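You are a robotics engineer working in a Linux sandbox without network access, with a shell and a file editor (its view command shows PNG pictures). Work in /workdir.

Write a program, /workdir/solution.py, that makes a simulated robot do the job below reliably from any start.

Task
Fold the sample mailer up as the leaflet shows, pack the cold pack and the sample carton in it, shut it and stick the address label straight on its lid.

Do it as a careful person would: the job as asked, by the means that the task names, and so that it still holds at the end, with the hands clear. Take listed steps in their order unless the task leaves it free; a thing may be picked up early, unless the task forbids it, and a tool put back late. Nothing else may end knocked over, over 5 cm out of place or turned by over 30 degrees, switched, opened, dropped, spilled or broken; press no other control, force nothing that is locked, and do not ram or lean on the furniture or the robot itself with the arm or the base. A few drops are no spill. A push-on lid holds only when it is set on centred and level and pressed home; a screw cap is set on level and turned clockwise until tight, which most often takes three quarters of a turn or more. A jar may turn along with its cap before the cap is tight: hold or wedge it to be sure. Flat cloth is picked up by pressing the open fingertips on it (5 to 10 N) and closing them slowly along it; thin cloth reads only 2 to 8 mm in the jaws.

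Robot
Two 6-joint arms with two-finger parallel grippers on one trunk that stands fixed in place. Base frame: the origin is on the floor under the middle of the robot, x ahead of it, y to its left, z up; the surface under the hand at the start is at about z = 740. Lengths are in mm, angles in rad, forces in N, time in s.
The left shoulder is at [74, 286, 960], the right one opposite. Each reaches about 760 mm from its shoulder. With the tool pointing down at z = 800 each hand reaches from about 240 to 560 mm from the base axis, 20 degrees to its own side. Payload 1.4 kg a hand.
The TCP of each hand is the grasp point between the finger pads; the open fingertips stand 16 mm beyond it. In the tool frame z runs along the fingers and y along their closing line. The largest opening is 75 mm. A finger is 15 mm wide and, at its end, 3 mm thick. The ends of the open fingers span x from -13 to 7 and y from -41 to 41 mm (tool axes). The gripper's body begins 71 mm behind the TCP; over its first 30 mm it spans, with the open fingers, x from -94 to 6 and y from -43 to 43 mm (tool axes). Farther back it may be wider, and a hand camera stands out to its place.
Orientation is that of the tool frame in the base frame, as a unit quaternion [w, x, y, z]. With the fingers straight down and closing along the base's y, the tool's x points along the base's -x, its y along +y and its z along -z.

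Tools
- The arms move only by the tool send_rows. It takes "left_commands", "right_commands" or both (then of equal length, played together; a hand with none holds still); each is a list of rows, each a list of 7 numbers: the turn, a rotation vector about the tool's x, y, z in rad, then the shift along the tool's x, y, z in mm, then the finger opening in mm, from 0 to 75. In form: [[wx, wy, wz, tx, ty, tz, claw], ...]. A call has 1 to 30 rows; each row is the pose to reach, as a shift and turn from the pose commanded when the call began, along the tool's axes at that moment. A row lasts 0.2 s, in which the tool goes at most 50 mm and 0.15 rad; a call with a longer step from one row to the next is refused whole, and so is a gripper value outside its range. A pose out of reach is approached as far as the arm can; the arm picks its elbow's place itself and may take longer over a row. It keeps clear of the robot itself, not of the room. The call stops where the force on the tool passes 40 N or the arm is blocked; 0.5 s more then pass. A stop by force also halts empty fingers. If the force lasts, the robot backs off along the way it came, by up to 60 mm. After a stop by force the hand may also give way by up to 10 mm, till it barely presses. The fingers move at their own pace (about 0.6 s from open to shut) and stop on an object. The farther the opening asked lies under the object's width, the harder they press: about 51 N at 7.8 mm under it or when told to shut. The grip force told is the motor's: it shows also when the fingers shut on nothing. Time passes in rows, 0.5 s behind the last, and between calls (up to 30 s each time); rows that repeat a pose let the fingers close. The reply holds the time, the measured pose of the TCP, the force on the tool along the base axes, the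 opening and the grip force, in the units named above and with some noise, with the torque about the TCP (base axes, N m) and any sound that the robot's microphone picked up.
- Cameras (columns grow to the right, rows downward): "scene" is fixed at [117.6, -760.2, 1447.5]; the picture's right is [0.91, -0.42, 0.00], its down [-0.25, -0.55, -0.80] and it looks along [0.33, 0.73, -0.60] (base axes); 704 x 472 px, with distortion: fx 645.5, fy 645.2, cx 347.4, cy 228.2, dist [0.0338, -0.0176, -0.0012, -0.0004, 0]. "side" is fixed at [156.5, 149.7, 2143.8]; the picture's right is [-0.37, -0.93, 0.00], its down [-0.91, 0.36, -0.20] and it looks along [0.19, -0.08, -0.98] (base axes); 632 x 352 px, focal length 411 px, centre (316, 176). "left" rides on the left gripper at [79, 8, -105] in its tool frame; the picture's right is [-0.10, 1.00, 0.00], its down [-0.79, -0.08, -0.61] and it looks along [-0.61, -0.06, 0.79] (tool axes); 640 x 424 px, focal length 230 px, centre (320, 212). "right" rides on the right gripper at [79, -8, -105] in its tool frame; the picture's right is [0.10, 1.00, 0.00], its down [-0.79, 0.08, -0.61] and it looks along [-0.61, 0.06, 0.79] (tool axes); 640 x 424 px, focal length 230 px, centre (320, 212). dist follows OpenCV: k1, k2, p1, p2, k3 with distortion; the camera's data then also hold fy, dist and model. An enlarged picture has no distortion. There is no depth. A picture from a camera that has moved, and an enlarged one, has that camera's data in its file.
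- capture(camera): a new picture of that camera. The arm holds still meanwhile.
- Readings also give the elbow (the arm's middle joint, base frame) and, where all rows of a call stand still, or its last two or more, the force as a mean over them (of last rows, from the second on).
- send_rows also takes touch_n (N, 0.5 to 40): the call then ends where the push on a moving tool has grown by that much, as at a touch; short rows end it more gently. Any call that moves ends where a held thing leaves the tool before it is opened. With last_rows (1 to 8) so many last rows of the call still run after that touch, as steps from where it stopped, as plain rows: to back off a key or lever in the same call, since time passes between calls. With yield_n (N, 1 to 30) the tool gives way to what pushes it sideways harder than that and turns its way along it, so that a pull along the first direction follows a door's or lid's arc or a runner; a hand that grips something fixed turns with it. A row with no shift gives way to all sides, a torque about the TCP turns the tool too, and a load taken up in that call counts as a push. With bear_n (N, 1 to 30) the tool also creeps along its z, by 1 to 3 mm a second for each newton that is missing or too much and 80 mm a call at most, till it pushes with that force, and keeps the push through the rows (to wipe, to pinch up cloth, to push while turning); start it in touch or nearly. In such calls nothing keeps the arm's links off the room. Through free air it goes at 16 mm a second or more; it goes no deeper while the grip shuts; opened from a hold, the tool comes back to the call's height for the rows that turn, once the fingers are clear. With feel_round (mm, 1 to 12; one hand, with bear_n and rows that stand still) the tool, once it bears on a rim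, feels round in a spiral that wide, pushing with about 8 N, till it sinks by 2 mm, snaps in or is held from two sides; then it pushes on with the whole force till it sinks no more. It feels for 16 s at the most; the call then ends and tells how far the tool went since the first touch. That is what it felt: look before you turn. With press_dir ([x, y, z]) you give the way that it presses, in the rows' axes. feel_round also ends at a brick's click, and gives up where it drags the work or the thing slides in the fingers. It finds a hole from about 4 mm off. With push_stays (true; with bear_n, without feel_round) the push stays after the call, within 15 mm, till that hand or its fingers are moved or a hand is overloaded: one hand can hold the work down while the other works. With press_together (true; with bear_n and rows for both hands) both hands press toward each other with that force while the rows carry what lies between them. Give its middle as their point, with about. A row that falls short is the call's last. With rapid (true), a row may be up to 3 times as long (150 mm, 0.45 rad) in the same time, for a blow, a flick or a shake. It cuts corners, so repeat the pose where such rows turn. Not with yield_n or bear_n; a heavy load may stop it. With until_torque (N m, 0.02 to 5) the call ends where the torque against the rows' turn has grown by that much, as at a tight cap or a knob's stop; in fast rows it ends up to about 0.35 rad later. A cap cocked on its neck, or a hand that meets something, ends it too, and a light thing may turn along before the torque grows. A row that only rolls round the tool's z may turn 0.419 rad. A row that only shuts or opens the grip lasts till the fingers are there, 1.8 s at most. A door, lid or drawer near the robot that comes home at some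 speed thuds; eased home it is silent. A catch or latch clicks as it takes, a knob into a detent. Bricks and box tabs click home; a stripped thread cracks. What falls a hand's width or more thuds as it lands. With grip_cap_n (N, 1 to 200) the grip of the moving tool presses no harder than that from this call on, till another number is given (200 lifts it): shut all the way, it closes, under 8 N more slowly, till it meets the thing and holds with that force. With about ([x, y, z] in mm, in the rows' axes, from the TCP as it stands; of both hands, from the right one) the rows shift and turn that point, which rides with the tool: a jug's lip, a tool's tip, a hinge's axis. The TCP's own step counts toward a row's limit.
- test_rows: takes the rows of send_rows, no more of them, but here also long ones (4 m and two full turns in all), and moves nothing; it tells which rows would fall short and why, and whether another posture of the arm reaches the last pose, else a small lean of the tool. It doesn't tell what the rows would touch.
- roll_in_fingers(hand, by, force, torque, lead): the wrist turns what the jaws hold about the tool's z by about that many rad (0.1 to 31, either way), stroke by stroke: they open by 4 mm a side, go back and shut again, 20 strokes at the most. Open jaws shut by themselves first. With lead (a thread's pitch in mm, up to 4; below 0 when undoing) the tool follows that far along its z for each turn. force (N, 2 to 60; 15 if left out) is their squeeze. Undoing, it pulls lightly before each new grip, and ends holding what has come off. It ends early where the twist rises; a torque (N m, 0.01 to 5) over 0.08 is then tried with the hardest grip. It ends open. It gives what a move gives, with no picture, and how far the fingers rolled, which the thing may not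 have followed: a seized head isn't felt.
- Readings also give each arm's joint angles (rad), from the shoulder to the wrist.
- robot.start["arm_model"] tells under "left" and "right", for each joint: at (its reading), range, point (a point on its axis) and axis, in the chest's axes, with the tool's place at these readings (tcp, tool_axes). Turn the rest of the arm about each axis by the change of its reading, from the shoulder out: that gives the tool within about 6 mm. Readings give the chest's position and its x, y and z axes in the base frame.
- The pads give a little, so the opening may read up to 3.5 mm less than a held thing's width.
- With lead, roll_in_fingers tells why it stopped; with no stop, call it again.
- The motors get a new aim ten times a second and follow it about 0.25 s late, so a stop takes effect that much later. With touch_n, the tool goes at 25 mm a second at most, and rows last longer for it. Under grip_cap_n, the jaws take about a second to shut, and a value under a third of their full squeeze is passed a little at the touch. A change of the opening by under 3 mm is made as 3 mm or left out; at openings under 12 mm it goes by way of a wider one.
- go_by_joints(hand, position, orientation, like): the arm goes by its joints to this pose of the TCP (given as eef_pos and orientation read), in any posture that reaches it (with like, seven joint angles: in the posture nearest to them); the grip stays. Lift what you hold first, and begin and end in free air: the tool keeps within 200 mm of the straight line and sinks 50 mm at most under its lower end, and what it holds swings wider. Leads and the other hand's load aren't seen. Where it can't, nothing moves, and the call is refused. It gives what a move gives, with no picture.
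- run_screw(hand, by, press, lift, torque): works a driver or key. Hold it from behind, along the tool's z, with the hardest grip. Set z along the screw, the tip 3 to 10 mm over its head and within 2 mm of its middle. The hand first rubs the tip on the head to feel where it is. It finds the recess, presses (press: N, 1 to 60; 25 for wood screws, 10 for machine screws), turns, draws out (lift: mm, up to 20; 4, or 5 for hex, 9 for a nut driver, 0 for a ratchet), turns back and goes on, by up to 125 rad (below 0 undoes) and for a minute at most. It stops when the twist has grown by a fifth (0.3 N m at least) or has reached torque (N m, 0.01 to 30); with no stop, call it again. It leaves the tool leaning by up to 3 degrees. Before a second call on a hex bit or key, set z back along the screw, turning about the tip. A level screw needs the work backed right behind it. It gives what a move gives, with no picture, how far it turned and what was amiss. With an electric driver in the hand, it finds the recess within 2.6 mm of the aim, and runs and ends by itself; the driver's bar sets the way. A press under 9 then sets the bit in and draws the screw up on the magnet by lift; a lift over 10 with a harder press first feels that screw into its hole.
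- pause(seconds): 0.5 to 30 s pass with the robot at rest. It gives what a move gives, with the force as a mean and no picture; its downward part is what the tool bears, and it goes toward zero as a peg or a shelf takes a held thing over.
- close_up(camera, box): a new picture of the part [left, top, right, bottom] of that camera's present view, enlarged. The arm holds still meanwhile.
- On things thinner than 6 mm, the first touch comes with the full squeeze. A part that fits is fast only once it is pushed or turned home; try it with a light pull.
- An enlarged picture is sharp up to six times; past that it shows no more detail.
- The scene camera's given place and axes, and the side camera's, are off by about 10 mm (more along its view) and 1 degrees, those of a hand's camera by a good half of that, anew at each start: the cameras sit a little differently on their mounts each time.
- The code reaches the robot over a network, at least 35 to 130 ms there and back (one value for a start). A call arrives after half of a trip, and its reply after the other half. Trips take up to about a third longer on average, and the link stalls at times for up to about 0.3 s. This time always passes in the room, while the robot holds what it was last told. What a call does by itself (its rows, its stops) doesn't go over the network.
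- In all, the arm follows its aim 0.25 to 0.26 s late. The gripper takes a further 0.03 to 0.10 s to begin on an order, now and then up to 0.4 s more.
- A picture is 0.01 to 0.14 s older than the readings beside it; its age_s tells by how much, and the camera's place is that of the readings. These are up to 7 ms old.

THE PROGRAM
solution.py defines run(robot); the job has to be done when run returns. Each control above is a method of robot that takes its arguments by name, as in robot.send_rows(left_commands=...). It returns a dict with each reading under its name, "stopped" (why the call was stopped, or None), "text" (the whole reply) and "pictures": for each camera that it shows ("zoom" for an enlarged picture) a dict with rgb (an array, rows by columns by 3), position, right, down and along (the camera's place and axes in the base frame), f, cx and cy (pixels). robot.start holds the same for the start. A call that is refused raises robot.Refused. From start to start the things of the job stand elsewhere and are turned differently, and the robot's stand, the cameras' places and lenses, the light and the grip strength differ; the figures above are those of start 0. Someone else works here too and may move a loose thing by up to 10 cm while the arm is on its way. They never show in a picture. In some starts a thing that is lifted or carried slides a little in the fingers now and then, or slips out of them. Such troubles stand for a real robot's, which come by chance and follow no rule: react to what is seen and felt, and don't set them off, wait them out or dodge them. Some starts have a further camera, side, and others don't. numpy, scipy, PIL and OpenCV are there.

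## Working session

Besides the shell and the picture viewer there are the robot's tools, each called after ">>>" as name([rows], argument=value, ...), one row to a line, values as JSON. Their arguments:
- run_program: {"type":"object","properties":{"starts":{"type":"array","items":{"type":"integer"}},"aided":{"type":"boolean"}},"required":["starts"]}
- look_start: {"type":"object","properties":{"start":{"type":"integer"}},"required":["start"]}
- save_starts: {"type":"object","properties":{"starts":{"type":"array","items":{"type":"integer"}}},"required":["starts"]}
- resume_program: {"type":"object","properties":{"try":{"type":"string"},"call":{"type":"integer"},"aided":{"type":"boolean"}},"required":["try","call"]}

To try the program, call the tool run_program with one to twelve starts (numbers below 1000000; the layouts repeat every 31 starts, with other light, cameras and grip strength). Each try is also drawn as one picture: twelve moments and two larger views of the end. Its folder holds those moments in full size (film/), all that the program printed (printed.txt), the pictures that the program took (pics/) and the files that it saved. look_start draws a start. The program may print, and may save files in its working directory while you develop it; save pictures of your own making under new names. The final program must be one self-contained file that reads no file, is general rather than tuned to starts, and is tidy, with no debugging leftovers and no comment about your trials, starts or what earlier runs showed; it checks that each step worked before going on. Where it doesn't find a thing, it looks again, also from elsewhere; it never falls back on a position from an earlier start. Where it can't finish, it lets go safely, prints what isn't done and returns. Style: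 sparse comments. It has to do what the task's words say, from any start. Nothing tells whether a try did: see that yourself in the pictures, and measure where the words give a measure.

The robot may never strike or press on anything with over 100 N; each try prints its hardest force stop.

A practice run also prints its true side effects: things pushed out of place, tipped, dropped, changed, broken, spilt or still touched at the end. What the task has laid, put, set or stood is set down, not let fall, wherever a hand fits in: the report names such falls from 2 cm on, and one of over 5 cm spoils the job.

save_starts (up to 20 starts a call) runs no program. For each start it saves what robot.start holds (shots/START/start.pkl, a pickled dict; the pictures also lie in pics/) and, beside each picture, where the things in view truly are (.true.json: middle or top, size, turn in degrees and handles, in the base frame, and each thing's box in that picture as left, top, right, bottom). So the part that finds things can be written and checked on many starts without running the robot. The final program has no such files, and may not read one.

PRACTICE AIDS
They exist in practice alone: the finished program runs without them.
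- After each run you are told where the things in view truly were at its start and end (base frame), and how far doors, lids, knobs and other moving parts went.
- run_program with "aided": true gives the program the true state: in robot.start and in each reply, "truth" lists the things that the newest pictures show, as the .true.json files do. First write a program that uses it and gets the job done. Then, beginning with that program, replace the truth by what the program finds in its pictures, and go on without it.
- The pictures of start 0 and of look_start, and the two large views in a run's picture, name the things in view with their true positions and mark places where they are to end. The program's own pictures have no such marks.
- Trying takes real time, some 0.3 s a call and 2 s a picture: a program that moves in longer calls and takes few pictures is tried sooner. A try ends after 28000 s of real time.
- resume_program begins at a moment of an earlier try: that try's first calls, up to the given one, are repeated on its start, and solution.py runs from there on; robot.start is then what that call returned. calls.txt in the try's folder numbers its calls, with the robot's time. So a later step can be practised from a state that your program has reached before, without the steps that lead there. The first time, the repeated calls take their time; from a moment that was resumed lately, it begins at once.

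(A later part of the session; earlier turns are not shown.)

```bash
cd /workdir; cat src/e_box.py src/f_room.py src/f_way.py src/g_bench.py
```

```text
# ---------------------------------------------------------------- the mailer

def mirrored(points, s):
    return np.array([(s * x, y) for x, y in points], float)


def whole(half):
    return np.array(half + [(-x, y) for x, y in half[::-1]], float)


EAR = [(85, 62), (136, 62), (140.4, 65.8), (140.4, 103.5), (115.1, 117.4), (85, 119.4)]
WING = [(76.7, 123.5), (86, 125.3), (94, 128.7), (104, 135.7), (114.2, 146.2), (123.8, 159.3), (131.8, 172.4),
        (131.8, 210.2), (76.7, 230)]
INNER = [(158.1, -56), (220.1, -52.8), (220.1, 52.8), (158.1, 56)]

# Each panel: its parent, a point of its crease, the way from the crease into it, its outline. All as they lie flat.
PANELS = {
    "floor": (None, (0, 0), (1, 0), rectangle(-88.2, 88.2, -59, 59)),
    "front": ("floor", (0, -59), (0, -1), whole([(86.3, -59), (86.3, -121.3)] + HALF[4:0:-1])),
    "back": ("floor", (0, 59), (0, 1), rectangle(-86.3, 86.3, 59, 122.2)),
    "lid": ("back", (0, 122.2), (0, 1), rectangle(-78, 78, 122.2, 236.8)),
    "tuck": ("lid", (0, 236.8), (0, 1), whole([(73, 236.8)] + HALF[-5:])),
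}
for hand_name, sign in (("left", -1), ("right", 1)):
    PANELS.update({
        hand_name + " front ear": ("front", (85 * sign, 0), (sign, 0), mirrored(EAR, sign) * (1, -1)),
        hand_name + " back ear": ("back", (85 * sign, 0), (sign, 0), mirrored(EAR, sign)),
        hand_name + " outer": ("floor", (88.2 * sign, 0), (sign, 0), mirrored(rectangle(88.2, 151.4, -60.3, 60.3), sign)),
        hand_name + " top": (hand_name + " outer", (151.4 * sign, 0), (sign, 0), mirrored(rectangle(151.4, 158.1, -56, 56), sign)),
        hand_name + " inner": (hand_name + " top", (158.1 * sign, 0), (sign, 0), mirrored(INNER, sign)),
        hand_name + " wing": ("lid", (76.7 * sign, 0), (sign, 0), mirrored(WING, sign)),
    })


def frame(panel, angles):
    """Where a panel's flat coordinates go, in the mailer's frame, with the creases at these angles."""
    parent, (x, y), (dx, dy), _ = PANELS[panel]
    if parent is None:
        return np.eye(4)
    R, P = rot(np.radians(angles.get(panel, 0)) * vec(dy, -dx, 0)), vec(x, y, CARD / 2)
    return frame(parent, angles) @ pose(R, P - R @ P)


def spot(panel, angles, x, y, z=CARD / 2):
    return tf(frame(panel, angles), (x, y, z))


def tool(point, heading=90.0, tilt=0.0, roll=0.0, lean=0.0):
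    """A tip pose in the mailer's frame, for the left hand.

    The fingers tilt so that they point toward heading, and lean to its left. With no roll the jaws close across that
    heading and the camera is underneath; roll turns the hand counterclockwise as seen from above.
    """
    return pose(rz(heading) @ ry(-tilt) @ rx(lean) @ rz(roll) @ DOWN, point)


def for_hand(hand, T):
    """The left hand's pose, or its mirror image for the right hand."""
    return T if hand == "left" else np.diag([-1.0, 1, 1, 1]) @ T @ np.diag([1.0, -1, 1, 1])


def hull(gap):
    """Points on the hand, in the tip frame."""
    points = [(x, s * (gap / 2 + thick), -d) for d in range(0, 88, 8) for s in (-1, 1) for thick in (0, 3 + 0.2 * d)
              for x in np.linspace(7, -13 - 0.75 * max(0, d - 25), 2 + d // 25)]
    points += [(x, y, z) for x in np.linspace(-94, 6, 5) for y in np.linspace(-52, 52, 5) for z in (-87, -117)]
    points += [(35 * np.cos(a) - 44, 35 * np.sin(a), z) for a in np.arange(8) * np.pi / 4 for z in range(-130, -231, -25)]
    points += [(x, 0, -125) for x in (20, 40)] + [(79 + x, y, z - 121) for x in (-16, 16) for y in (-20, 20) for z in (-16, 12)]
    return np.array(points, float)


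# ---------------------------------------------------------------- the room

class Block:
    """An upright box on the table: its pose, its half sizes, its height."""

    def __init__(self, place, half, height):
        self.place, self.half, self.height = place, vec(*half), height

    def beside(self, P):
        """Level distances of points from it, negative inside."""
        d = abs((P[..., :2] - self.place[:2, 3]) @ self.place[:2, :2]) - self.half
        return np.linalg.norm(np.maximum(d, 0), axis=-1) + np.minimum(d.max(-1), 0)

    def solid(self):
        return solid(self.place, (*-self.half, 0), (*self.half, self.height))

    def distance(self, P):
        level, above = self.beside(P), P[..., 2] - TABLE - self.height
        return np.where(above > 0, np.hypot(np.maximum(level, 0), above), np.maximum(level, above))


class Room:
    """What the hands and the blank have to keep clear of."""

    def __init__(self):
        self.blocks = {}
        self.edge = vec(0, 0)

    def inland(self, P):
        return P[..., 0] - np.polyval(self.edge, P[..., 1])

    def clearance(self, T, gap=0, but=()):
        P = tf(T, hull(gap))
        beam = np.hypot(np.maximum(P[:, 0] - 165, 0), np.maximum(abs(P[:, 2] - 835) - 25, 0)).min() - 8
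        return min([beam] + [block.distance(P).min() for name, block in self.blocks.items() if name not in but])

    def ease(self, hand, poses, gap=0, but=()):
        """At least 1 where the joints and the hand have ample room in all these poses, under 0 where they have none."""
        joints = min(margin(hand, T) for T in poses)
        return (joints - 0.05) / 0.3 if joints < 0.05 else min((joints - 0.05) / 0.3, min(self.clearance(T, gap, but) for T in poses) / 25)


# ---------------------------------------------------------------- pushing the flat blank

CENTRE, SPREAD = vec(0, 58), 150.0
# Seats for a fingertip in the outline: the place, the open side, how far off it a push may point.
SEATS = [((0, -117), -90, 55), ((0, 298), 90, 10)] + [
    ((s * x, y), 90 + s * (side - 90), cone) for s in (-1, 1) for (x, y), side, cone in (
        ((147, -66), -45, 55), ((147, 66), 45, 55), ((103, 126), 20, 80), ((80, 238), 35, 45), ((200, -60), -90, 10),
        ((200, 60), 90, 10), ((226, 0), 0, 10), ((79, 262), 0, 10), ((138, 192), 0, 10), ((70, -127), -90, 10))]
RIM = edge_points([OUTLINE], 22, 4)[0]


def carried(states, points):
    """Points of the blank for states (x, y, yaw in rad)."""
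    c, s = np.cos(states[..., 2:]), np.sin(states[..., 2:])
    return np.stack([states[..., :1] + c * points[..., 0] - s * points[..., 1],
                     states[..., 1:2] + s * points[..., 0] + c * points[..., 1]], -1)


def strokes():
    """Every push: its seat, the seat's open side, and the blank's path in its own frame."""
    seats, sides, paths = [], [], []
    for point, side, cone in SEATS:
        for off in np.linspace(-cone, cone, 3 + 2 * int(cone / 20)):
            f, r = rz(side + 180 + off)[:2, 0], np.subtract(point, CENTRE)
            w = (r[0] * f[1] - r[1] * f[0]) / SPREAD ** 2 + 1e-7
            pole = CENTRE + vec(-f[1], f[0]) / w
            speed = abs(w) * np.linalg.norm(point - pole)
            for length in (10, 20, 35, 60, 100, 160, 240)[:7 if cone > 10 else 5]:
                a = np.linspace(0, 1, 7) * length * w / speed
                turned = carried(np.c_[0 * a, 0 * a, a], pole[None])[:, 0]
                seats.append(point), sides.append(rz(side)[:2, 0]), paths.append(np.c_[pole - turned, a])
    return np.array(seats, float), np.array(sides), np.array(paths)


def plan_strokes(room, M, goal, depth=5, width=30):
    """First strokes of the best ways found to push the blank from M to goal, the best one first."""
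    seats, sides, paths = strokes()
    target = vec(*tf(goal, (*CENTRE, 0))[:2], np.radians(yaw_of(goal)))

    def crowding(states):
        rim = carried(states, RIM)
        total = np.maximum(0, 55 - room.inland(carried(states, CENTRE[None])[..., 0, :])) / 10
        for block in room.blocks.values():
            total = total + np.maximum(0, 14 - block.beside(rim).min(-1)) / (10 if block.height > 40 else 25)
        return total

    def remainder(states):
        away = np.linalg.norm(carried(states, CENTRE[None])[..., 0, :] - target[:2], axis=-1)
        off = np.hypot(away, 150 * wrap(states[..., 2] - target[2], 2 * np.pi))
        return off / 60 + 1.5 * np.clip((off - 6) / 10, 0, 1)

    states, spent, first = vec(*M[:2, 3], np.radians(yaw_of(M)))[None], np.zeros(1), None
    best = np.full(len(paths), np.inf)
    for _ in range(depth):
        ways = np.concatenate([carried(states[:, None], paths[None, ..., :2]), (states[:, None, None, 2] + paths[..., 2])[..., None]], -1)
        tips = np.concatenate([carried(ways[:, :, 0], (seats + 24 * sides)[None, :, None]),
                               carried(ways[:, :, ::2], seats[None, :, None, None])[..., 0, :]], 2)
        reach = np.min([np.maximum(abs(np.linalg.norm(tips - shoulder(h)[:2], axis=-1) - 380).max(-1), 110) for h in HANDS], 0)
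        fit = (reach < 190) & (room.inland(tips).min(-1) > 14) & (tips[..., 0].min(-1) > 228)
        for block in room.blocks.values():
            fit &= block.beside(tips).min(-1) > (50 if block.height > 40 else 24)
        node, stroke = np.nonzero(fit)
        ends = ways[node, stroke, -1]
        cost = spent[node] + 0.6 + (reach[node, stroke] - 110) / 200
        kept = np.argsort(cost + remainder(ends))[:25 * width]
        node, stroke, ends, cost = node[kept], stroke[kept], ends[kept], cost[kept]
        cost += np.maximum(0, crowding(ways[node, stroke, 2::2]).max(-1) - 0.9 * crowding(states)[node])
        origin = stroke if first is None else first[node]
        np.minimum.at(best, origin, cost + remainder(ends))
        order = np.argsort(cost + remainder(ends))
        cells = np.round(ends[order] / (25, 25, 0.15))
        kept = order[np.sort(np.unique(cells, axis=0, return_index=True)[1])[:width]]
        states, spent, first = ends[kept], cost[kept], origin[kept]
    return [(seats[k], sides[k], paths[k]) for k in np.argsort(best)[:12] if np.isfinite(best[k])]


def reaching(hand, point, roll):
    """A tip pose at a point near the table, leaning outward as far as its distance asks."""
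    d = point[:2] - shoulder(hand)[:2]
    return tool(point, np.degrees(np.arctan2(d[1], d[0])), np.clip((np.linalg.norm(d) - 370) / 5, 0, 42), roll)


def stroke_poses(room, M, seat, side, path):
    """The hand that suits a stroke best and its poses: above, down, seated, along. None if neither can."""
    points = [(*(seat + 24 * side), 70), (*(seat + 24 * side), -1)] + [(*p, -1) for p in carried(path, seat[None])[:, 0]]
    options = []
    for hand in HANDS:
        for roll in range(-90, 91, 30):
            poses = [reaching(hand, p, roll) @ shift(3 * abs(roll) / 90, 0, 0) for p in tf(M, points)]
            if inverse(hand, poses[1]) is not None:
                options.append((min(room.ease(hand, poses), 1) - abs(roll) / 900 - np.linalg.norm(poses[4][:3, 3] - shoulder(hand)) / 2000, hand, poses))
    return max((o for o in options if o[0] > -0.15), key=lambda o: o[0], default=(0, None, None))[1:]


def overlook(room, hand, point, height=130):
    """A pose from which the hand's camera sees the point well."""
    d = point[:2] - shoulder(hand)[:2]
    options = []
    for pitch in range(0, 46, 9):
        for turn in (0, -25, 25, -50, 50):
            T = tool((0, 0, 0), np.degrees(np.arctan2(d[1], d[0])) + turn, pitch)
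            C = T @ camera_mount(hand)
            gaze = C[:3, 2] - 0.25 * C[:3, 1]
            T[:3, 3] = point + vec(0, 0, height) - (C[:3, 3] - gaze * (height + C[2, 3]) / gaze[2]) * (1, 1, 0)
            options.append((min(room.ease(hand, [T], 60), 1) - pitch / 150 - abs(turn) / 200, T))
    return max(options, key=lambda o: o[0])[1]


# ---------------------------------------------------------------- ways through free air

def solid(T, low, high):
    """A box between two corners in the frame T: the inverse of its middle's pose, and its half sizes."""
    low, high = vec(*low), vec(*high)
    return inv(T @ shift(*(low + high) / 2)), (high - low) / 2


BEAM = solid(np.eye(4), (-75, -432, 810), (165, 432, 860))
TABLETOP = solid(np.eye(4), (0, -900, 600), (1200, 900, TABLE))


def mailer_solids(M, angles):
    return [solid(M @ frame(name, angles), (*outline.min(0), 0), (*outline.max(0), CARD)) for name, (*_, outline) in PANELS.items()]


def arm_solids(hand, q, gap):
    frames, T = links(hand, q)[0], forward(hand, q)
    return [solid(T, (-20, -gap / 2 - 10, -40), (7, gap / 2 + 10, 0)), solid(T, (-60, -gap / 2 - 20, -87), (7, gap / 2 + 20, -40)),
            solid(T, (-94, -52, -125), (6, 52, -87)), solid(T, (-80, -36, -230), (-8, 36, -125)),
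            solid(T, (6, -22, -138), (96, 22, -108)), solid(frames[3], (230, -38, 220), (325, 38, 360)),
            solid(frames[2], (0, -35, 250), (290, 35, 360))]


def body(hand, q, points):
    """Points of the tip frame, and some on the wrist and forearm, in the base frame."""
    frames = links(hand, q)[0]
    wrist = [(x, y, z) for x in (230, 325) for y in (-38, 38) for z in (220, 290, 360)]
    forearm = [(x, y, z) for x in range(50, 250, 45) for y in (-35, 35) for z in (290, 360)]
    return np.vstack([tf(frames[-1] @ pose(DOWN, (221, 0, 67.7)), points), tf(frames[3], wrist), tf(frames[2], forearm)])


def distances(points, solids):
    """For each cloud of points, its least distance from the boxes, negative inside."""
    least = np.full(points.shape[:-2], np.inf)
    for F, half in solids:
        d = abs(tf(F, points)) - half
        least = np.minimum(least, (np.linalg.norm(np.maximum(d, 0), axis=-1) + np.minimum(d.max(-1), 0)).min(-1))
    return least


def plan_way(hand, A, B, solids, gap, load=None):
    """Poses to swing through from A to B that leave room to the solids, B the last."""
    points = hull(gap) if load is None else np.vstack([hull(gap), load])
    rng = np.random.default_rng(1)
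    a, b = inverse(hand, A), inverse(hand, B)
    if a is None or b is None:
        raise Trouble(f"the {hand} hand does not reach {B[:3, 3].round()}")
    vias = [shift(dx, 0, dz) @ T @ shift(0, 0, -back) for T in (A, B) for dx, dz, back in (
        (0, 0, 40), (0, 0, 90), (0, 40, 0), (0, 100, 0), (0, 180, 0), (-70, 40, 0), (0, 60, 60))]
    vias += [shift(*rng.normal((-20, 60 * SIDE[hand], 70), 80)) @ between(A, B, rng.uniform()) for _ in range(70)]
    nodes = np.array([a, b] + [inverse(hand, T) for T in vias + [park(hand)] if margin(hand, T) > 0.08])
    room = distances(np.array([body(hand, q, points) for q in nodes]), solids)
    kept = np.r_[0, 1, 2 + np.flatnonzero(room[2:] > min(20, room[:2].min() + 5))]
    nodes, room = nodes[kept], np.minimum(room[kept], 28)
    tips = np.array([forward(hand, q)[:3, 3] for q in nodes])
    cost = np.maximum(np.linalg.norm(tips - tips[:, None], axis=-1), 250 * abs(nodes - nodes[:, None]).max(-1)) + 30
    checked = set()
    while True:
        before = dijkstra(cost, indices=0, return_predecessors=True)[1]
        way = [1]
        while way[0] != 0:
            way.insert(0, before[way[0]])
        fresh = [(i, j) for i, j in zip(way, way[1:]) if (i, j) not in checked]
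        if not fresh or len(checked) > 500:
            return [forward(hand, nodes[i]) for i in way[1:]]
        for i, j in fresh:
            s = np.linspace(0, 1, int(cost[i, j] / 18) + 2)
            left = distances(np.array([body(hand, nodes[i] + t * (nodes[j] - nodes[i]), points) for t in s]), solids)
            wanted = np.minimum(28, 0.15 * cost[i, j] * np.minimum(s, 1 - s) + np.where(s < 0.5, room[i], room[j]) - 3)
            cost[i, j] = cost[j, i] = cost[i, j] + 3 * np.sum(np.maximum(0, wanted - left) ** 2)
            checked |= {(i, j), (j, i)}


# ---------------------------------------------------------------- working on the mailer

UP = vec(0, 0, 1)
# N mm a degree that the creases take while they spring.
STIFF = {"front": 5.5, "back": 5.5, "lid": 4.7, "tuck": 4.4, "ear": 1.7, "outer": 3.5, "top": 3.5, "inner": 3.5, "wing": 3.2}
FINGER = np.array([(x, s * (3 + 0.2 * d), -d) for d in range(0, 50, 2) for s in (-1, 1) for x in (7, 0, -8 - 0.2 * d)], float)


def other(hand):
    return HANDS[hand == "left"]


def raised(T, height):
    return shift(0, 0, height) @ T


def backed(T, distance):
    return T @ shift(0, 0, -distance)


def against(panel, angles, x, y, *attitude):
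    """The pose in which the shut fingers touch the panel's outer face at this place."""
    T = tool(spot(panel, angles, x, y, 0), *attitude)
    F = frame(panel, angles)
    points, outline = tf(inv(F) @ T, FINGER), PANELS[panel][3].astype(np.float32)
    depth = max([z for x, y, z in points if cv2.pointPolygonTest(outline, (x, y), False) >= 0], default=0)
    return shift(*(-depth * F[:3, 2])) @ T


class Bench:
    """Moves given in the mailer's frame for the left hand; the right hand makes their mirror image."""

    def __init__(self, rig, M):
        self.rig, self.M, self.angles = rig, M, {}

    def moment(self, panel, angle):
        return STIFF[panel.split()[-1]] * max(0, min(angle - self.angles.get(panel, 0), 0.443 * angle + 5))

    def bent(self, panel, angle):
        """Notes the set that a crease keeps after being bent this far."""
        self.angles[panel] = max(self.angles.get(panel, 0), 0.557 * (angle - 9))

    def axes(self, hand):
        return self.M[:3, :3] * (SIDE[hand], 1, 1)

    def do(self, free=False, brace=None, options=None, **paths):
        return self.rig.follow(free, brace, options=options or {}, **{hand: [
            (None if T is None else self.M @ for_hand(hand, T), step, self.axes(hand) @ force, claw, hold)
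            for T, step, force, claw, hold in legs] for hand, legs in paths.items()})

    def tip(self, hand):
        return for_hand(hand, inv(self.M) @ self.rig.tip(hand))

    def place(self, hand, T):
        return self.M @ for_hand(hand, T)

    def solids(self, hand):
        """All that this hand has to keep clear of."""
        arm = self.rig.arms[other(hand)]
        blocks = [block.solid() for block in getattr(self, "room", Room()).blocks.values()]
        return [BEAM, TABLETOP] + blocks + mailer_solids(self.M, self.angles) + arm_solids(arm.hand, arm.q, arm.gap)

    def travel(self, hand, T, claw=None, load=None):
        """Takes the hand through free air to a pose given in the base frame."""
        arm = self.rig.arms[hand]
        gap = max(arm.gap, arm.claw if claw is None else claw)
        way = plan_way(hand, arm.goal, T, self.solids(hand), gap, load)
        return self.rig.follow(free=True, **{hand: [to(P, 0, claw=claw) for P in way]})

    def goal(self, hand):
        return for_hand(hand, inv(self.M) @ self.rig.arms[hand].goal)

    def press(self, T, force=20):
        """Legs that set the shut fingers down at T and bear on it."""
        return [to(raised(T, 12), 20, claw=0), to(T, 4), to(force=-force / 2 * UP), to(force=-force * UP, hold=1)]

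    def ease(self, hand):
        """Legs that take the push off."""
        return [to(force=self.axes(hand).T @ self.rig.arms[hand].force * 0.4), to()]

    def sweep(self, hand, stages, extra=(0, 0, 0), step=5, braced=True):
        """Follows stages of (pose, panel axes, push in those axes), adding what the push falls short."""
        for stage in stages:
            self.do(brace=other(hand) if braced else None, **{hand: [to(T, step, R @ np.add(push, extra)) for T, R, push in stage]})
            _, R, push = stage[-1]
            short = R.T @ self.axes(hand).T @ self.rig.arms[hand].shortfall()
            trace(self, hand, R, np.add(push, extra))
            extra = np.clip(extra + 0.8 * short, (-2, -2, -0.6 * push[2]), (2, 2, 2 + 0.6 * push[2]))
        return extra
```

```bash
cd /workdir; cat dev/common.py dev/harness.py dev/build.py
```

```text
def about(point,R): return shift(*point)@pose(R)@shift(*-vec(*point))
def hinged(y,k): return about((0,y,0),rx(k))
def hold(b,hand,H,force):
    g=b.goal(hand)
    if g[2,3]<30: b.do(**{hand:b.ease(hand)+[to(raised(g,25),12)]})
    b.do(free=True,**{hand:[to(raised(H,45),0,claw=0)]});b.do(**{hand:b.press(H,force)})
def lift_ear(b,hand,wall,end=36):
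    ear='left %s ear'%wall;y=84*(1 if wall=='back' else -1)
    P=lambda k,out=0,up=0:raised(tool(spot(ear,{ear:k},-140.4-out,y,0),0,8,90),up)
    F=lambda k:6*frame(ear,{ear:k})[:3,0];D=-2.5*UP
    b.do(free=True,**{hand:[to(P(0,16,90),0,claw=0),to(P(0,16,15),20),to(P(0,16,-1),5),to(force=D)]})
    b.do(brace=other(hand),**{hand:[to(P(0,2,-1),4,D+(2.5,0,0)),to(force=D+(4.5,0,0)),to(force=F(0)+D/2,hold=1),to(force=F(0))]+[to(P(k,2),3,F(k)) for k in np.linspace(9,end,4)]})
    wh(b,hand,'walk '+ang(b.rig,*NAMES))
    b.do(brace=other(hand),**{hand:[to(P(end,8),8),to(P(end,22),10),to(P(end/2,28),20)]});print('  rest',ang(b.rig,*NAMES))
def lever_back(b):
    ear='left back ear';G=lambda k:frame(ear,{ear:32,'back':k})@tool((-99,92,CARD/2),-5,90,90)
    Rk=lambda k:frame('back',{'back':k})[:3,:3]
    hold(b,'right',tool((-50,-28,CARD),18,52,-60),20)
    W=lambda k:(G(k),Rk(k),(0,0,0.8*b.moment('back',k)/34))
    b.sweep('left',[[W(15),W(30)],[W(44)]],step=3)
    b.bent('back',44);k=b.angles['back']
    b.do(brace='right',left=[to(G(k),4),to(claw=24,hold=2),to(backed(G(k),50),10)]);relocate(b,'lever')
def sweep_back(b,end=158,first=True):
    rig=b.rig;A=lambda k:{'back':k};Rk=lambda k:frame('back',A(k))[:3,:3]
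    def W(k,t=None):
        py=np.interp(k,(55,114),(122,118));e=np.interp(k,(114,158),(25,37))
        t=np.interp(k,(45,80,124,140,158),(0,.3,.35,.3,.15)) if t is None else t
        f=(b.moment('back',k)+35*np.cos(np.radians(k))+56*max(0,k-135))/(py-59)
        return (against('back' if py<122 else 'lid',A(k),-55,py,5,90-e,90),Rk(k),(0,-t*f,f))
    back=lambda *ks:[to(T,10,R@F) for T,R,F in[W(k,.2) for k in ks]]
    if first:
        S=lambda px,z:tool((px,122,z),5,63,90)
        b.do(free=True,left=[to(S(-175,30),20,claw=0),to(S(-150,4),10),to(S(-115,4),8)])
        b.do(left=[to(S(-85,4),6,(1,0,.3)),to(S(-60,7),5,(1.5,0,1))]);wh(b,'left',ang(rig,*NAMES))
        e=b.sweep('left',[[W(35)],[W(45),W(55)],[W(68),W(80)],[W(92),W(104)],[W(114),W(124)],[W(129)]]);wh(b,'right')
        b.bent('back',129)
        b.do(brace='right',left=back(115,100,85,72)+[to(W(55)[0],8)]);relocate(b,'first')
        checkpoint('first',rig.robot,(rig,b))
    hold(b,'right',tool((-146,-20,CARD),0,42,90),26)
    e=b.sweep('left',[[W(70),W(85)],[W(100),W(112)],[W(124),W(134)],[W(143),W(150)],[W(end-4)],[W(end)],[W(end)]],(0,0,0));wh(b,'right');clear(b,{'back':end,'front':35});pk(b,'flat')
    b.bent('back',end)
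    b.do(brace='right',left=back(146,134,120,106,92)+[to(W(65)[0],10),to(shift(-120,0,0)@W(65)[0],20),to(shift(-140,0,80)@W(65)[0],30,hold=2)])
    b.do(right=b.ease('right')+[to(raised(b.goal('right'),80),20)])
def take_front(b,hand):
    k=b.angles['front'];P=tool((-52,-59,26),0,36,0);Q=lambda k:hinged(-59,90-k)@P
    A=pose(Q(68)[:3,:3],spot('front',{'front':k},-52,-59-29,CARD));A=A@shift(0,18*np.sign(-A[1,1]),0)
    b.do(free=True,**{hand:[to(backed(A,80),0,claw=38),to(backed(A,40),15),to(A,8)]})
    b.do(**{hand:[to(Q(68),4,(0,0,-4),claw=0,hold=4),to(Q(91),4,(0,0,-6),hold=2)]});relocate(b,'up')
def centre(b,hand,goal):
    rig=b.rig;T=for_hand(hand,inv(b.M)@goal@inv(b.M)@pose(rig.arms[hand].goal[:3,:3],rig.tip(hand)[:3,3]))
    b.do(**{hand:[to(force=(0,0,-1)),to(T,6,(0,0,-1)),to(force=(0,0,-12),hold=1)]});b.M=goal;relocate(b,'centred');wh(b,hand)
def fold_ear(b,hand,wall,end=168):
    ear='left %s ear'%wall;s=1 if wall=='back' else -1
    walls={w:b.angles[w] for w in('front','back')}
    def W(k):
        A={**walls,ear:k};att=(np.interp(k,(0,90,165),(0,30,45)),55,75) if s>0 else (np.interp(k,(0,90,165),(-10,15,6)),45,85)
        y=np.interp(k,(90,140),(72,66)) if s>0 else -76
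        return against(ear,A,-127,y,*att),frame(ear,A)[:3,:3],(0.2*b.moment('ear',k)/42,0,b.moment('ear',k)/42)
    T=W(-22+min(0,b.angles.get(ear,0)))[0]
    b.do(free=True,**{hand:[to(raised(backed(T,60),30),0,claw=0),to(backed(T,40),20),to(T,10)]})
    b.sweep(hand,[[W(0),W(20),W(40)],[W(60),W(80),W(100)],[W(120),W(140)],[W(155),W(end)]],step=8);pk(b,wall+'ear',(-60,0,40),110);clear(b,{**walls,ear:end},skip=(ear,))
    b.do(brace=other(hand),**{hand:[to(W(k)[0],12,W(k)[1]@W(k)[2]*f) for k,f in((145,.4),(120,.2),(95,0),(70,0))]+[to(raised(backed(W(70)[0],50),30),20)]})
def tip_side(b,hand,end=45):
    """the holder presses the far side wall against the table"""
    G=b.goal(hand);R=lambda k:about((88.2,0,0),ry(k))@G
    b.do(**{hand:[to(force=(0,0,-4))]+[to(R(k),12,(0,0,-3)) for k in(end/2,end)]+[to(force=(0,0,-3),hold=1),to(R(end/2),12,(0,0,-3)),to(G,12,(0,0,-3)),to(force=(0,0,-12),hold=1)]})
def roll_in(b,hand,y=-12,lean=16):
    def W(t1,t2,tilt,gap,s=25,pull=0.0):
        A={'left outer':t1,'left top':t2/2,'left inner':t2/2};F=frame('left inner',A)
        T=against('left inner',A,-158.1-s,y,0,tilt,90,lean) if t1+t2<190 else tool(spot('left inner',A,-158.1-s,y,0),0,tilt,90,lean)
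        d=T[:3,1]*np.sign(T[0,1]);f=max(b.moment('top',t2/2)/(s+3),b.moment('outer',t1)/(s+3+63*max(0,np.cos(np.radians(t2))))*(t2<30))
        return shift(*(-gap/2*d))@T,F[:3,:3],(-pull*f,0,f)
    k=b.angles['left outer'];T=tool((-205,y,8),0,45,90,lean)
    b.do(free=True,**{hand:[to(shift(-50,0,50)@T,0,claw=0),to(shift(-25,0,0)@T,12),to(T,8)]})
    b.sweep(hand,[[W(35,6,45,0,40),W(50,14,45,0,30)],[W(65,24,44,0),W(80,40,40,0)]],step=8)
    T,R,F=W(80,40,40,44);b.do(**{hand:[to(between(b.goal(hand),T,(i+1)/4),8,R@F,claw=11*(i+1)) for i in range(4)]})
    b.sweep(hand,[[W(88,62,34,44,pull=.2),W(90,90,26,44,pull=.3)],[W(90,110,20,44,28,pull=.2),W(90,128,14,44,32)]],step=7)
    checkpoint('down',b.rig.robot,(b.rig,b))
    E=tool((-84.8,y,26),0,0,90,lean)
    b.do(options={'grip_cap_n':10},**{hand:[to(between(b.goal(hand),E,.5),3,(0,0,-3),claw=26),to(E,3,(0,0,-4),claw=0,hold=8)]});wh(b,hand,ang(b.rig,*NAMES))
    b.do(**{hand:[to(force=(0,0,-10),hold=4)]});wh(b,hand,ang(b.rig,*NAMES))
    b.do(options={'grip_cap_n':25},**{hand:[to(force=(0,0,-14),hold=6)]});wh(b,hand,ang(b.rig,*NAMES))
    b.do(options={'grip_cap_n':200},**{hand:[to(force=(0,0,-6)),to(),to(claw=30,hold=2),to(backed(E,70),15)]});pk(b,'done',(-80,0,50),110)
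def right_back(b,hand):
    W=lambda k:against('back',{'back':k},-62,112,0,58,90)
    k=b.angles['back']
    b.do(free=True,**{hand:[to(shift(-120,-100,80)@W(k-15),0,claw=0),to(shift(-110,0,10)@W(k-15),25),to(W(k-15),10)]})
    b.do(brace=other(hand),**{hand:[to(W(80),5,(0,-1,0)),to(W(94),5,(0,-4,0),hold=2)]});wh(b,hand,ang(b.rig,'BW'))
    b.do(brace=other(hand),**{hand:[to(W(86),3),to(W(66),6),to(shift(-110,0,10)@W(66),15),to(shift(-150,-80,80)@W(66),25)]})
def pinch_ears(b,hand):
    P=lambda z,y=11:tool((-85,y,z),0,0,90,35);o=other(hand)
    b.do(**{o:[to(hinged(-59,3)@b.goal(o),3,(0,0,-10))]})
    b.do(free=True,**{hand:[to(backed(P(18),110),0,claw=34),to(backed(P(18),50),15),to(P(14),6)]})
    b.do(**{hand:[to(P(5),3),to(force=(0,0,-4),hold=1)]});floor=b.tip(hand)[2,3]
    k=float(ang(b.rig,'BW')[3:]);rise=max(0,87.5-k)
    b.do(**{hand:[to(P(floor),3),to(P(floor+rise,11+.25*rise),3,hold=1)]});b.rig.settle(hand,within=.7);wh(b,hand,'floor %.1f BW %.0f'%(floor,k))
    b.do(options={'grip_cap_n':5},**{hand:[to(claw=0,hold=12)]});wh(b,hand,ang(b.rig,'FW','BW'))
    b.do(**{hand:[to(P(floor),2,(0,0,-7),hold=1),to(force=(0,0,-11),hold=1)]});wh(b,hand,ang(b.rig,'FW','BW'))
    b.do(options={'grip_cap_n':200},**{hand:[to(force=(0,0,-11),hold=5)]});wh(b,hand,ang(b.rig,'FW','BW'))
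def let_go(b,hand,claw=30,far=75):
    b.do(**{hand:b.ease(hand)+[to(claw=claw,hold=3),to(backed(b.goal(hand),far),12)]})
def roll_side(b,hand,y=-12,lean=19):
    o=other(hand);N=[hand[0].upper()+k for k in 'OTI']
    def W(t1,t2,tilt,gap,s=25,pull=0.0):
        A={'left outer':t1,'left top':t2/2,'left inner':t2/2};F=frame('left inner',A)
        T=against('left inner',A,-158.1-s,y,0,tilt,90,lean) if t1+t2<190 else tool(spot('left inner',A,-158.1-s,y,0),0,tilt,90,lean)
        d=T[:3,1]*np.sign(T[0,1]);f=max(b.moment('top',t2/2)/(s+3),b.moment('outer',t1)/(s+3+63*max(0,np.cos(np.radians(t2))))*(t2<30))
        return shift(*(-gap/2*d))@T,F[:3,:3],(-pull*f,0,f)
    G=b.goal(o);T=tool((-195,y,6),0,50,90,lean);NAMES[:]=N
    b.do(**{o:[to(force=(0,0,-4)),to(about((-88,0,0),ry(-8))@G,5,hold=1)]});pk(b,'lifted')
    b.do(free=True,**{hand:[to(shift(-80,0,50)@T,0,claw=0),to(shift(-50,0,0)@T,12),to(T,8)]})
    b.do(**{o:[to(G,5),to(force=(0,0,-12),hold=1)]});relocate(b,'set')
    b.sweep(hand,[[W(20,3,48,0,40),W(35,6,45,0,40),W(50,14,45,0,30)],[W(65,24,44,0),W(80,40,40,0)]],step=8)
    T,R,F=W(80,40,40,44);b.do(**{hand:[to(between(b.goal(hand),T,(i+1)/4),8,R@F,claw=11*(i+1)) for i in range(4)]})
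    b.sweep(hand,[[W(88,62,34,44,pull=.2),W(90,90,26,44,pull=.3)],[W(90,110,20,44,28,pull=.2),W(90,128,14,44,32)]],step=7)
    P=lambda gap,z,tilt=0:tool((-89.8+gap/2,y,z),0,tilt,90,lean)
    b.do(**{hand:[to(P(44,28,6),4,(0,0,-3)),to(P(44,18),4,(0,0,-2),hold=1)]});side(b,hand,'deep')
    for i in range(3):
        if b.do(**{hand:[to(P(c,18),3,claw=c) for c in (36,28,20) if c<b.rig.arms[hand].gap]+[to(P(9.4,18),3,claw=0,hold=4)]}): break
    return seat(b,hand,y,lean)
def seat(b,hand,y=-12,lean=19):
    P=lambda z:tool((-85.1,y,z),0,0,90,lean)
    for i in range(4):
        side(b,hand,'shut')
        b.do(options={'grip_cap_n':7},**{hand:[to(claw=0,hold=7)]});heard=b.rig.reply.get('heard','')
        b.do(**{hand:[to(P(12),2,(0,0,-12),hold=1),to(P(6),2,(0,0,-14),hold=2)]});heard+=b.rig.reply.get('heard','');side(b,hand,'dragged')
        if 'click' in heard or globals().get('DRY'): break
        b.do(options={'grip_cap_n':200},**{hand:[to(force=(0,0,-3)),to(claw=17,hold=3),to(P(22),4,hold=1)]});side(b,hand,'open')
        b.do(**{hand:[to(claw=0,hold=5)]})
    b.do(options={'grip_cap_n':200},**{hand:[to(force=(0,0,-10),claw=0,hold=4)]})
def press_top(b,hand):
    T=tool((-82.5,-2,67),0,0,0,12)
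    b.do(free=True,**{hand:[to(raised(T,20),15,claw=0),to(raised(T,8),8),to(T,3)]})
    b.do(**{hand:[to(force=(0,0,-8)),to(force=(0,0,-18)),to(force=(0,0,-25),hold=3)]});side(b,hand,'press')
    b.do(**{hand:b.ease(hand)+[to(raised(T,30),10),to(tool((-200,-30,150),0,10,60,10),30)]});side(b,hand,'off')
def hold_lid(b,hand):
    T=frame('lid',b.angles)@inv(frame('lid',{'back':90}))@tool((-62,59,122),0,70)
    b.travel(hand,b.place(hand,backed(T,95)),40)
    b.do(free=True,**{hand:[to(T,12,hold=1)]});b.do(options={'grip_cap_n':200},**{hand:[to(claw=0,hold=4)]})
def fold_flap(b,hand,panel):
    A=lambda k:{'back':90,panel:k};s=42
    x,y,tilt=(-48,236.8+s,64) if panel=='tuck' else (-76.7-s,174,70)
    def W(k):
        gap=np.interp(k,(80,115,140,172),(75,52,38,8));P=spot(panel,A(k),x,y,0);R=frame(panel,A(k))[:3,:3]
        T=tool(P,np.interp(k,(40,140),(20,0)),tilt);T=shift(*((gap/2+np.interp(k,(0,60,120),(7,3,0)))*T[:3,1]))@T
        f=b.moment(panel,k)/s*np.interp(k,(115,140),(1,0))
        return to(T,9,R@(0,0,f),claw=gap)
    T=W(-28)[0]
    b.travel(hand,b.place(hand,backed(T,50)),75);b.do(free=True,**{hand:[to(T,15)]})
    for ks in((0,20,40),(60,80,100),(115,128,140)):
        b.do(brace=other(hand),**{hand:[W(k) for k in ks]});wh(b,hand,ang(b.rig,*NAMES))
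    b.do(options={'grip_cap_n':200},**{hand:[W(156),to(W(172)[0],5,claw=0,hold=4)]});wh(b,hand,ang(b.rig,*NAMES))
    def release():
        b.do(**{hand:[to(W(156)[0],6,claw=22,hold=2),to(W(140)[0],6,claw=38,hold=1)]});wh(b,hand,ang(b.rig,*NAMES))
        b.do(**{hand:[to(W(k)[0],6,claw=W(k)[3]) for k in(128,115,102)]});wh(b,hand,ang(b.rig,*NAMES))
        b.do(**{hand:[to(W(k)[0],6,claw=W(k)[3]) for k in(90,70)]});wh(b,hand,ang(b.rig,*NAMES))
        b.do(**{hand:[to(backed(W(70)[0],55),20)]});wh(b,hand,ang(b.rig,*NAMES))
    return release
def shut_lid(b,hand):
    A=lambda k,t=0:{'back':90,'lid':k,'tuck':t};N=lambda k:frame('lid',A(k))[:3,2]
    def W(k,r,gap,f,lean=0):
        T=tool(spot('lid',A(k),-22,122.2+r,0),0,14,0,lean)
        return to(T@shift(0,-gap/2,0),7,f*N(k),claw=gap)
    def V(k,t,f,more=0):
        d=spot('lid',A(k),-22,197,0)-spot('tuck',A(k,t),-22,271,0)
        return W(k,75,np.linalg.norm(d)+more,f,np.degrees(np.arctan2(d[2],d[1])))
    def st(tag=''): wh(b,hand,tag+ang(b.rig,'LID','TK'))
    H=tool((-86,-25,66),0,45,90);o=other(hand);b.travel(o,b.place(o,raised(H,40)),0);b.do(free=True,**{o:[to(raised(H,8),10)]});b.rig.settle(o);b.do(**{o:[to(H,4),to(force=(0,0,-6)),to(force=(0,0,-12),hold=1)]});wh(b,o)
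    T=W(-8,100,75,0)[0]
    b.travel(hand,b.place(hand,backed(T,50)),75);b.do(free=True,**{hand:[to(T,12)]})
    b.do(brace=o,**{hand:[W(0,100,75,1)]+[W(k,100,75,2.5) for k in range(10,71,10)]});st()
    b.do(brace=o,**{hand:[W(55,100,75,1),W(35,100,75,0)]});st('rest')
    T=V(42,80,0,16)
    b.do(free=True,**{hand:[to(backed(T[0],25),12,claw=T[3]),T]});b.rig.settle(hand);st('over')
    b.do(brace=o,**{hand:[V(48,80,.6,10)]});st('on')
    b.do(brace=o,options={'grip_cap_n':10},**{hand:[V(48,95,.3),V(48,110,.3),V(48,122,.3),V(48,122,.3,-5)[:4]+(3,)]});st('pinch')
    def touch():
        _,y,z=tf(b.tip(hand),(0,b.rig.arms[hand].gap/2,0));return np.degrees(np.arctan2(59-y,z-65.5)),np.hypot(59-y,z-65.5)
    k,r=touch();print(k,r);G=b.tip(hand)
    b.do(brace=o,**{hand:[to(about((0,59,64.5),rx(a-k))@G,6,4*(a-40)/r*N(a)) for a in np.linspace(k,70,4)]});st('in');pk(b,'lid',(0,0,90),110)
    k,r=touch();print(k,r);lean=np.degrees(np.arcsin(b.tip(hand)[2,1]));gap=b.rig.arms[hand].gap
    b.do(brace=o,options={'grip_cap_n':200},**{hand:[W(k,r,gap+8,2.2,lean-8),W(k+1,r,52,2.6,12),W(k+3,r,70,3,4)]});st('open')
    b.do(brace=o,**{hand:[W(83,r,75,5,2),W(90,r,75,6,0),to(force=(0,0,-10),hold=2)]});st('down')
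    b.do(**{hand:b.ease(hand)+[to(raised(b.goal(hand),30),15)]});st('let');pk(b,'let',(0,0,60),110)
    b.do(**{o:b.ease(o)+[to(raised(backed(H,60),40),15)]})
    T=tool((-22,-42,66),0,14)
    b.do(**{hand:[to(raised(T,40),15,claw=0)]+b.press(T,12)});st()
    b.do(**{hand:[to(force=(0,0,-22),hold=2)]});st()
    b.do(**{hand:b.ease(hand)+[to(raised(T,60),15)]});relocate(b);pk(b,'shut',(0,0,60),110)

# ---- development harness
import pickle,base64,zlib,time,sys
np.set_printoptions(precision=1,suppress=True,linewidth=200)
class Counted:
    def __init__(s,robot,n=0): s._r=robot;s.n=n;s.start=robot.start;s.Refused=robot.Refused;s.truth={};s.log=[];s.last=None
    def __getattr__(s,k):
        def f(**a):
            s.n+=1;r=getattr(s._r,k)(**a)
            if r.get('pictures'):
                s.last={t['name'].replace('sample mailer ',''):t for t in r.get('truth') or []};s.truth.update(s.last)
            x=[l for l in r['text'].split('\n') if not l.startswith(('left_','right_','chest','t:','left joints','right joints','stopped','stops so far')) and 'f, cx and cy' not in l and l]
            if x and k in('send_rows','pause','go_by_joints'): print('  [%d]'%s.n,x)
            return r
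        return f
class Pk(pickle.Pickler):
    def persistent_id(s,o):
        if isinstance(o,Counted): return 'robot'
        if isinstance(o,type) and o.__name__ in globals() and globals()[o.__name__] is o: return 'cls:'+o.__name__
def checkpoint(name,robot,state):
    with open(f'ck_{name}.pkl','wb') as f: Pk(f).dump((robot.n,state))
    print('CK',name,robot.n,'%.0fs'%(time.time()-T0))
def restore(robot):
    import io
    R=Counted(robot)
    class U(pickle.Unpickler):
        def persistent_load(s,p): return R if p=='robot' else globals()[p[4:]]
    R.n,state=U(io.BytesIO(zlib.decompress(base64.b64decode(STATE)))).load()
    return R,state
T0=time.time()
SHORT={'front wall':'FW','back wall':'BW','left front ear':'LFE','right front ear':'RFE','left back ear':'LBE','right back ear':'RBE','left outer wall':'LO','left wall top':'LT','left inner wall':'LI','right outer wall':'RO','right wall top':'RT','right inner wall':'RI','lid':'LID','left lid wing':'LW','right lid wing':'RW','tuck flap':'TK'}
def tell(robot,tag=''):
    t=robot.last or {};m=t.get('sample mailer')
    print(tag,(m['centre'],m['yaw'],m['tilt']) if m else '',' '.join(f"{v}={t[k]['now']:.0f}" for k,v in SHORT.items() if k in t))
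VIEWS=[]
def keep(view,tag):
    cv2.imwrite(f'v{len(VIEWS):02d}_{tag}.jpg',view.rgb[:,:,::-1],[1,95]);VIEWS.append(tag)
def peek(rig,X,tag,size=170,cam='scene'):
    v=rig.fixed[cam];u=v.project(X);r=size*v.focal[0]/np.linalg.norm(v.pose[:3,3]-X);h,w=v.rgb.shape[:2]
    z=rig.look(cam,[int(max(0,u[0]-r*w/h)),int(max(0,u[1]-r)),int(min(w,u[0]+r*w/h)),int(min(h,u[1]+r))]);keep(z,tag);tell(rig.robot,tag);return z
def where(rig,M,h,tag=''):
    a=rig.arms[h];print(' ',tag,h,'goal',tf(inv(M),a.goal[:3,3]),'is',tf(inv(M),a.true()[:3,3]),'F',M[:3,:3].T@rig.reply[h+'_wrist_force'],'gap',a.gap)
def tipcam(rig,h,tag,r=40):
    c=View.pixels(type('V',(),dict(focal=vec(230.1,230.1),centre=vec(320,212),dist=None))(),tf(inv(rig.arms[h].mount),(0,0,0)))
    z=rig.look(h,[int(c[0]-1.5*r),int(c[1]-r),int(c[0]+1.5*r),int(c[1]+r)]);keep(z,tag);tell(rig.robot,tag);return z
def ang(rig,*names):
    inv_={v:k for k,v in SHORT.items()};t=truth_now(rig,need=[inv_[n] for n in names])
    return ' '.join(f"{n}={t[inv_[n]]['now']:.0f}" if inv_[n] in t else n+'=?' for n in names)
def trueM(robot):
    m=robot.truth['sample mailer'];return flat(*m['centre'][:2],m['yaw'])
NAMES=[]
def trace(b,h,R,F):
    g,t=b.goal(h),b.tip(h)
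    print('  at',g[:3,3].round(),'lag',(R.T@(g-t)[:3,3]).round(),'F',F,ang(b.rig,*NAMES) if NAMES else '')
def pk(b,tag,P=(0,0,50),size=150,cam='scene'): return peek(b.rig,tf(b.M,P),tag,size,cam)
def wh(b,h,tag=''): print(' ',tag,h,'goal',b.goal(h)[:3,3],'is',b.tip(h)[:3,3],'F',b.axes(h).T@b.rig.reply[h+'_wrist_force'],'gap',b.rig.arms[h].gap)
def clear(b,angles,skip=(),tag=''):
    if not globals().get('DRY'): return
    out=[]
    for h in HANDS:
        H=hull(b.rig.arms[h].claw);P=tf(inv(b.M)@b.rig.arms[h].goal,H[H[:,2]<-28]);ds={}
        for p in PANELS:
            if p in skip: continue
            Q=tf(inv(frame(p,angles)),P);poly=PANELS[p][3].astype(np.float32)
            ds[p]=np.hypot([max(0,-cv2.pointPolygonTest(poly,(x,y),True)) for x,y,_ in Q],Q[:,2]-CARD/2).min()
        out+=[h[0]+': '+' '.join(f'{p}={ds[p]:.0f}' for p in sorted(ds,key=ds.get)[:2])]
    sys.stdout.write(f'clear {tag} {out}\n')
LONG={'front wall':'front','back wall':'back','lid':'lid','tuck flap':'tuck'}
for _h in HANDS: LONG.update({_h+' front ear':_h+' front ear',_h+' back ear':_h+' back ear',_h+' outer wall':_h+' outer',_h+' wall top':_h+' top',_h+' inner wall':_h+' inner',_h+' lid wing':_h+' wing'})
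def truth_now(rig,need=('sample mailer','back wall')):
    t={}
    for c in ('side','scene'):
        if c in rig.fixed: rig.look(c);t.update(rig.robot.last)
        if all(n in t for n in need): return t
    for n in need:
        if n not in t and n in rig.robot.truth or n in('back wall','lid') and n not in t:
            m=rig.robot.truth.get(n) or rig.robot.truth['sample mailer'];v=rig.fixed['scene'];u=v.project(vec(*m['centre'])+(0 if n in rig.robot.truth else vec(70,0,40)))
            rig.look('scene',[int(u[0]-15),int(u[1]-10),int(u[0]+15),int(u[1]+10)]);t.update(rig.robot.last)
    return t
def true_state(t):
    A={LONG[k]:v['now'] for k,v in t.items() if k in LONG};m=t['sample mailer'];M=flat(*m['centre'][:2],m['yaw'])
    P=[vec(0,0,0)];Q=[vec(*m['centre'])]
    for k,v in t.items():
        p=LONG.get(k,'')
        if p.endswith('outer'): P.append(vec(PANELS[p][1][0],0,0));Q.append(v['pivot'])
        if p in('front','back'): P.append(vec(0,PANELS[p][1][1],0));Q.append(v['pivot'])
        if p.endswith('inner') and p.replace('inner','outer') in A and p.replace('inner','top') in A: P.append(spot(p,A,PANELS[p][1][0],0));Q.append(v['pivot'])
    P,Q=np.array(P,float),np.array(Q,float)
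    x=least_squares(lambda x:np.r_[(tf(flat(*x),P)-Q)[:,:2].ravel(),wrap(x[2]-m['yaw'])],[*m['centre'][:2],m['yaw']]).x
    return flat(*x),A
def anchor(b):
    if globals().get('DRY'): b.off=np.eye(4);return
    b.off=b.M@inv(true_state(truth_now(b.rig))[0]);print('offset',b.off[:2,3],yaw_of(b.off))
def relocate(b,tag=''):
    if globals().get('DRY'): return
    M,A=true_state(truth_now(b.rig));old=b.M;b.M=b.off@M;b.angles.update(A);D=inv(old)@b.M
    print('reloc',tag,D[:2,3],'%.1f'%yaw_of(D),' '.join(f'{SHORT[k]}={A[v]:.0f}' for k,v in LONG.items() if v in A and abs(A[v])>1.5))
def side(b,hand,tag=''):
    if globals().get('DRY'): return
    N=[hand+k for k in(' outer wall',' wall top',' inner wall')];t=truth_now(b.rig,N);o,p,i=[t.get(k,{}).get('now',np.nan) for k in N]
    X=spot('left inner',{'left outer':o,'left top':p,'left inner':i},-222,30)
    print(' ',tag,'O %.1f T %.1f I %.1f tab x %.1f z %.1f'%(o,p,i,X[0],X[2]),'FW',t.get('front wall',{}).get('now'),'BW',t.get('back wall',{}).get('now'),'tip',b.tip(hand)[:3,3],'Fz %.0f grip %.0f gap %.1f'%(b.rig.reply[hand+'_wrist_force'][2],b.rig.reply[hand+'_gripper_force'],b.rig.arms[hand].gap))
import sys,glob,base64,zlib
# build.py experiment.py [checkpoint.pkl]
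s=''.join(open(f).read() for f in sorted(glob.glob('/workdir/src/?_*.py')))
if len(sys.argv)>1:
    s+=open('/workdir/dev/harness.py').read()
    s+='STATE=%r\n'%(base64.b64encode(zlib.compress(open(sys.argv[2],'rb').read())).decode() if len(sys.argv)>2 else None)
    s+=open('/workdir/dev/common.py').read()+open(sys.argv[1]).read()
compile(s,'solution.py','exec');open('/workdir/solution.py','w').write(s)
```

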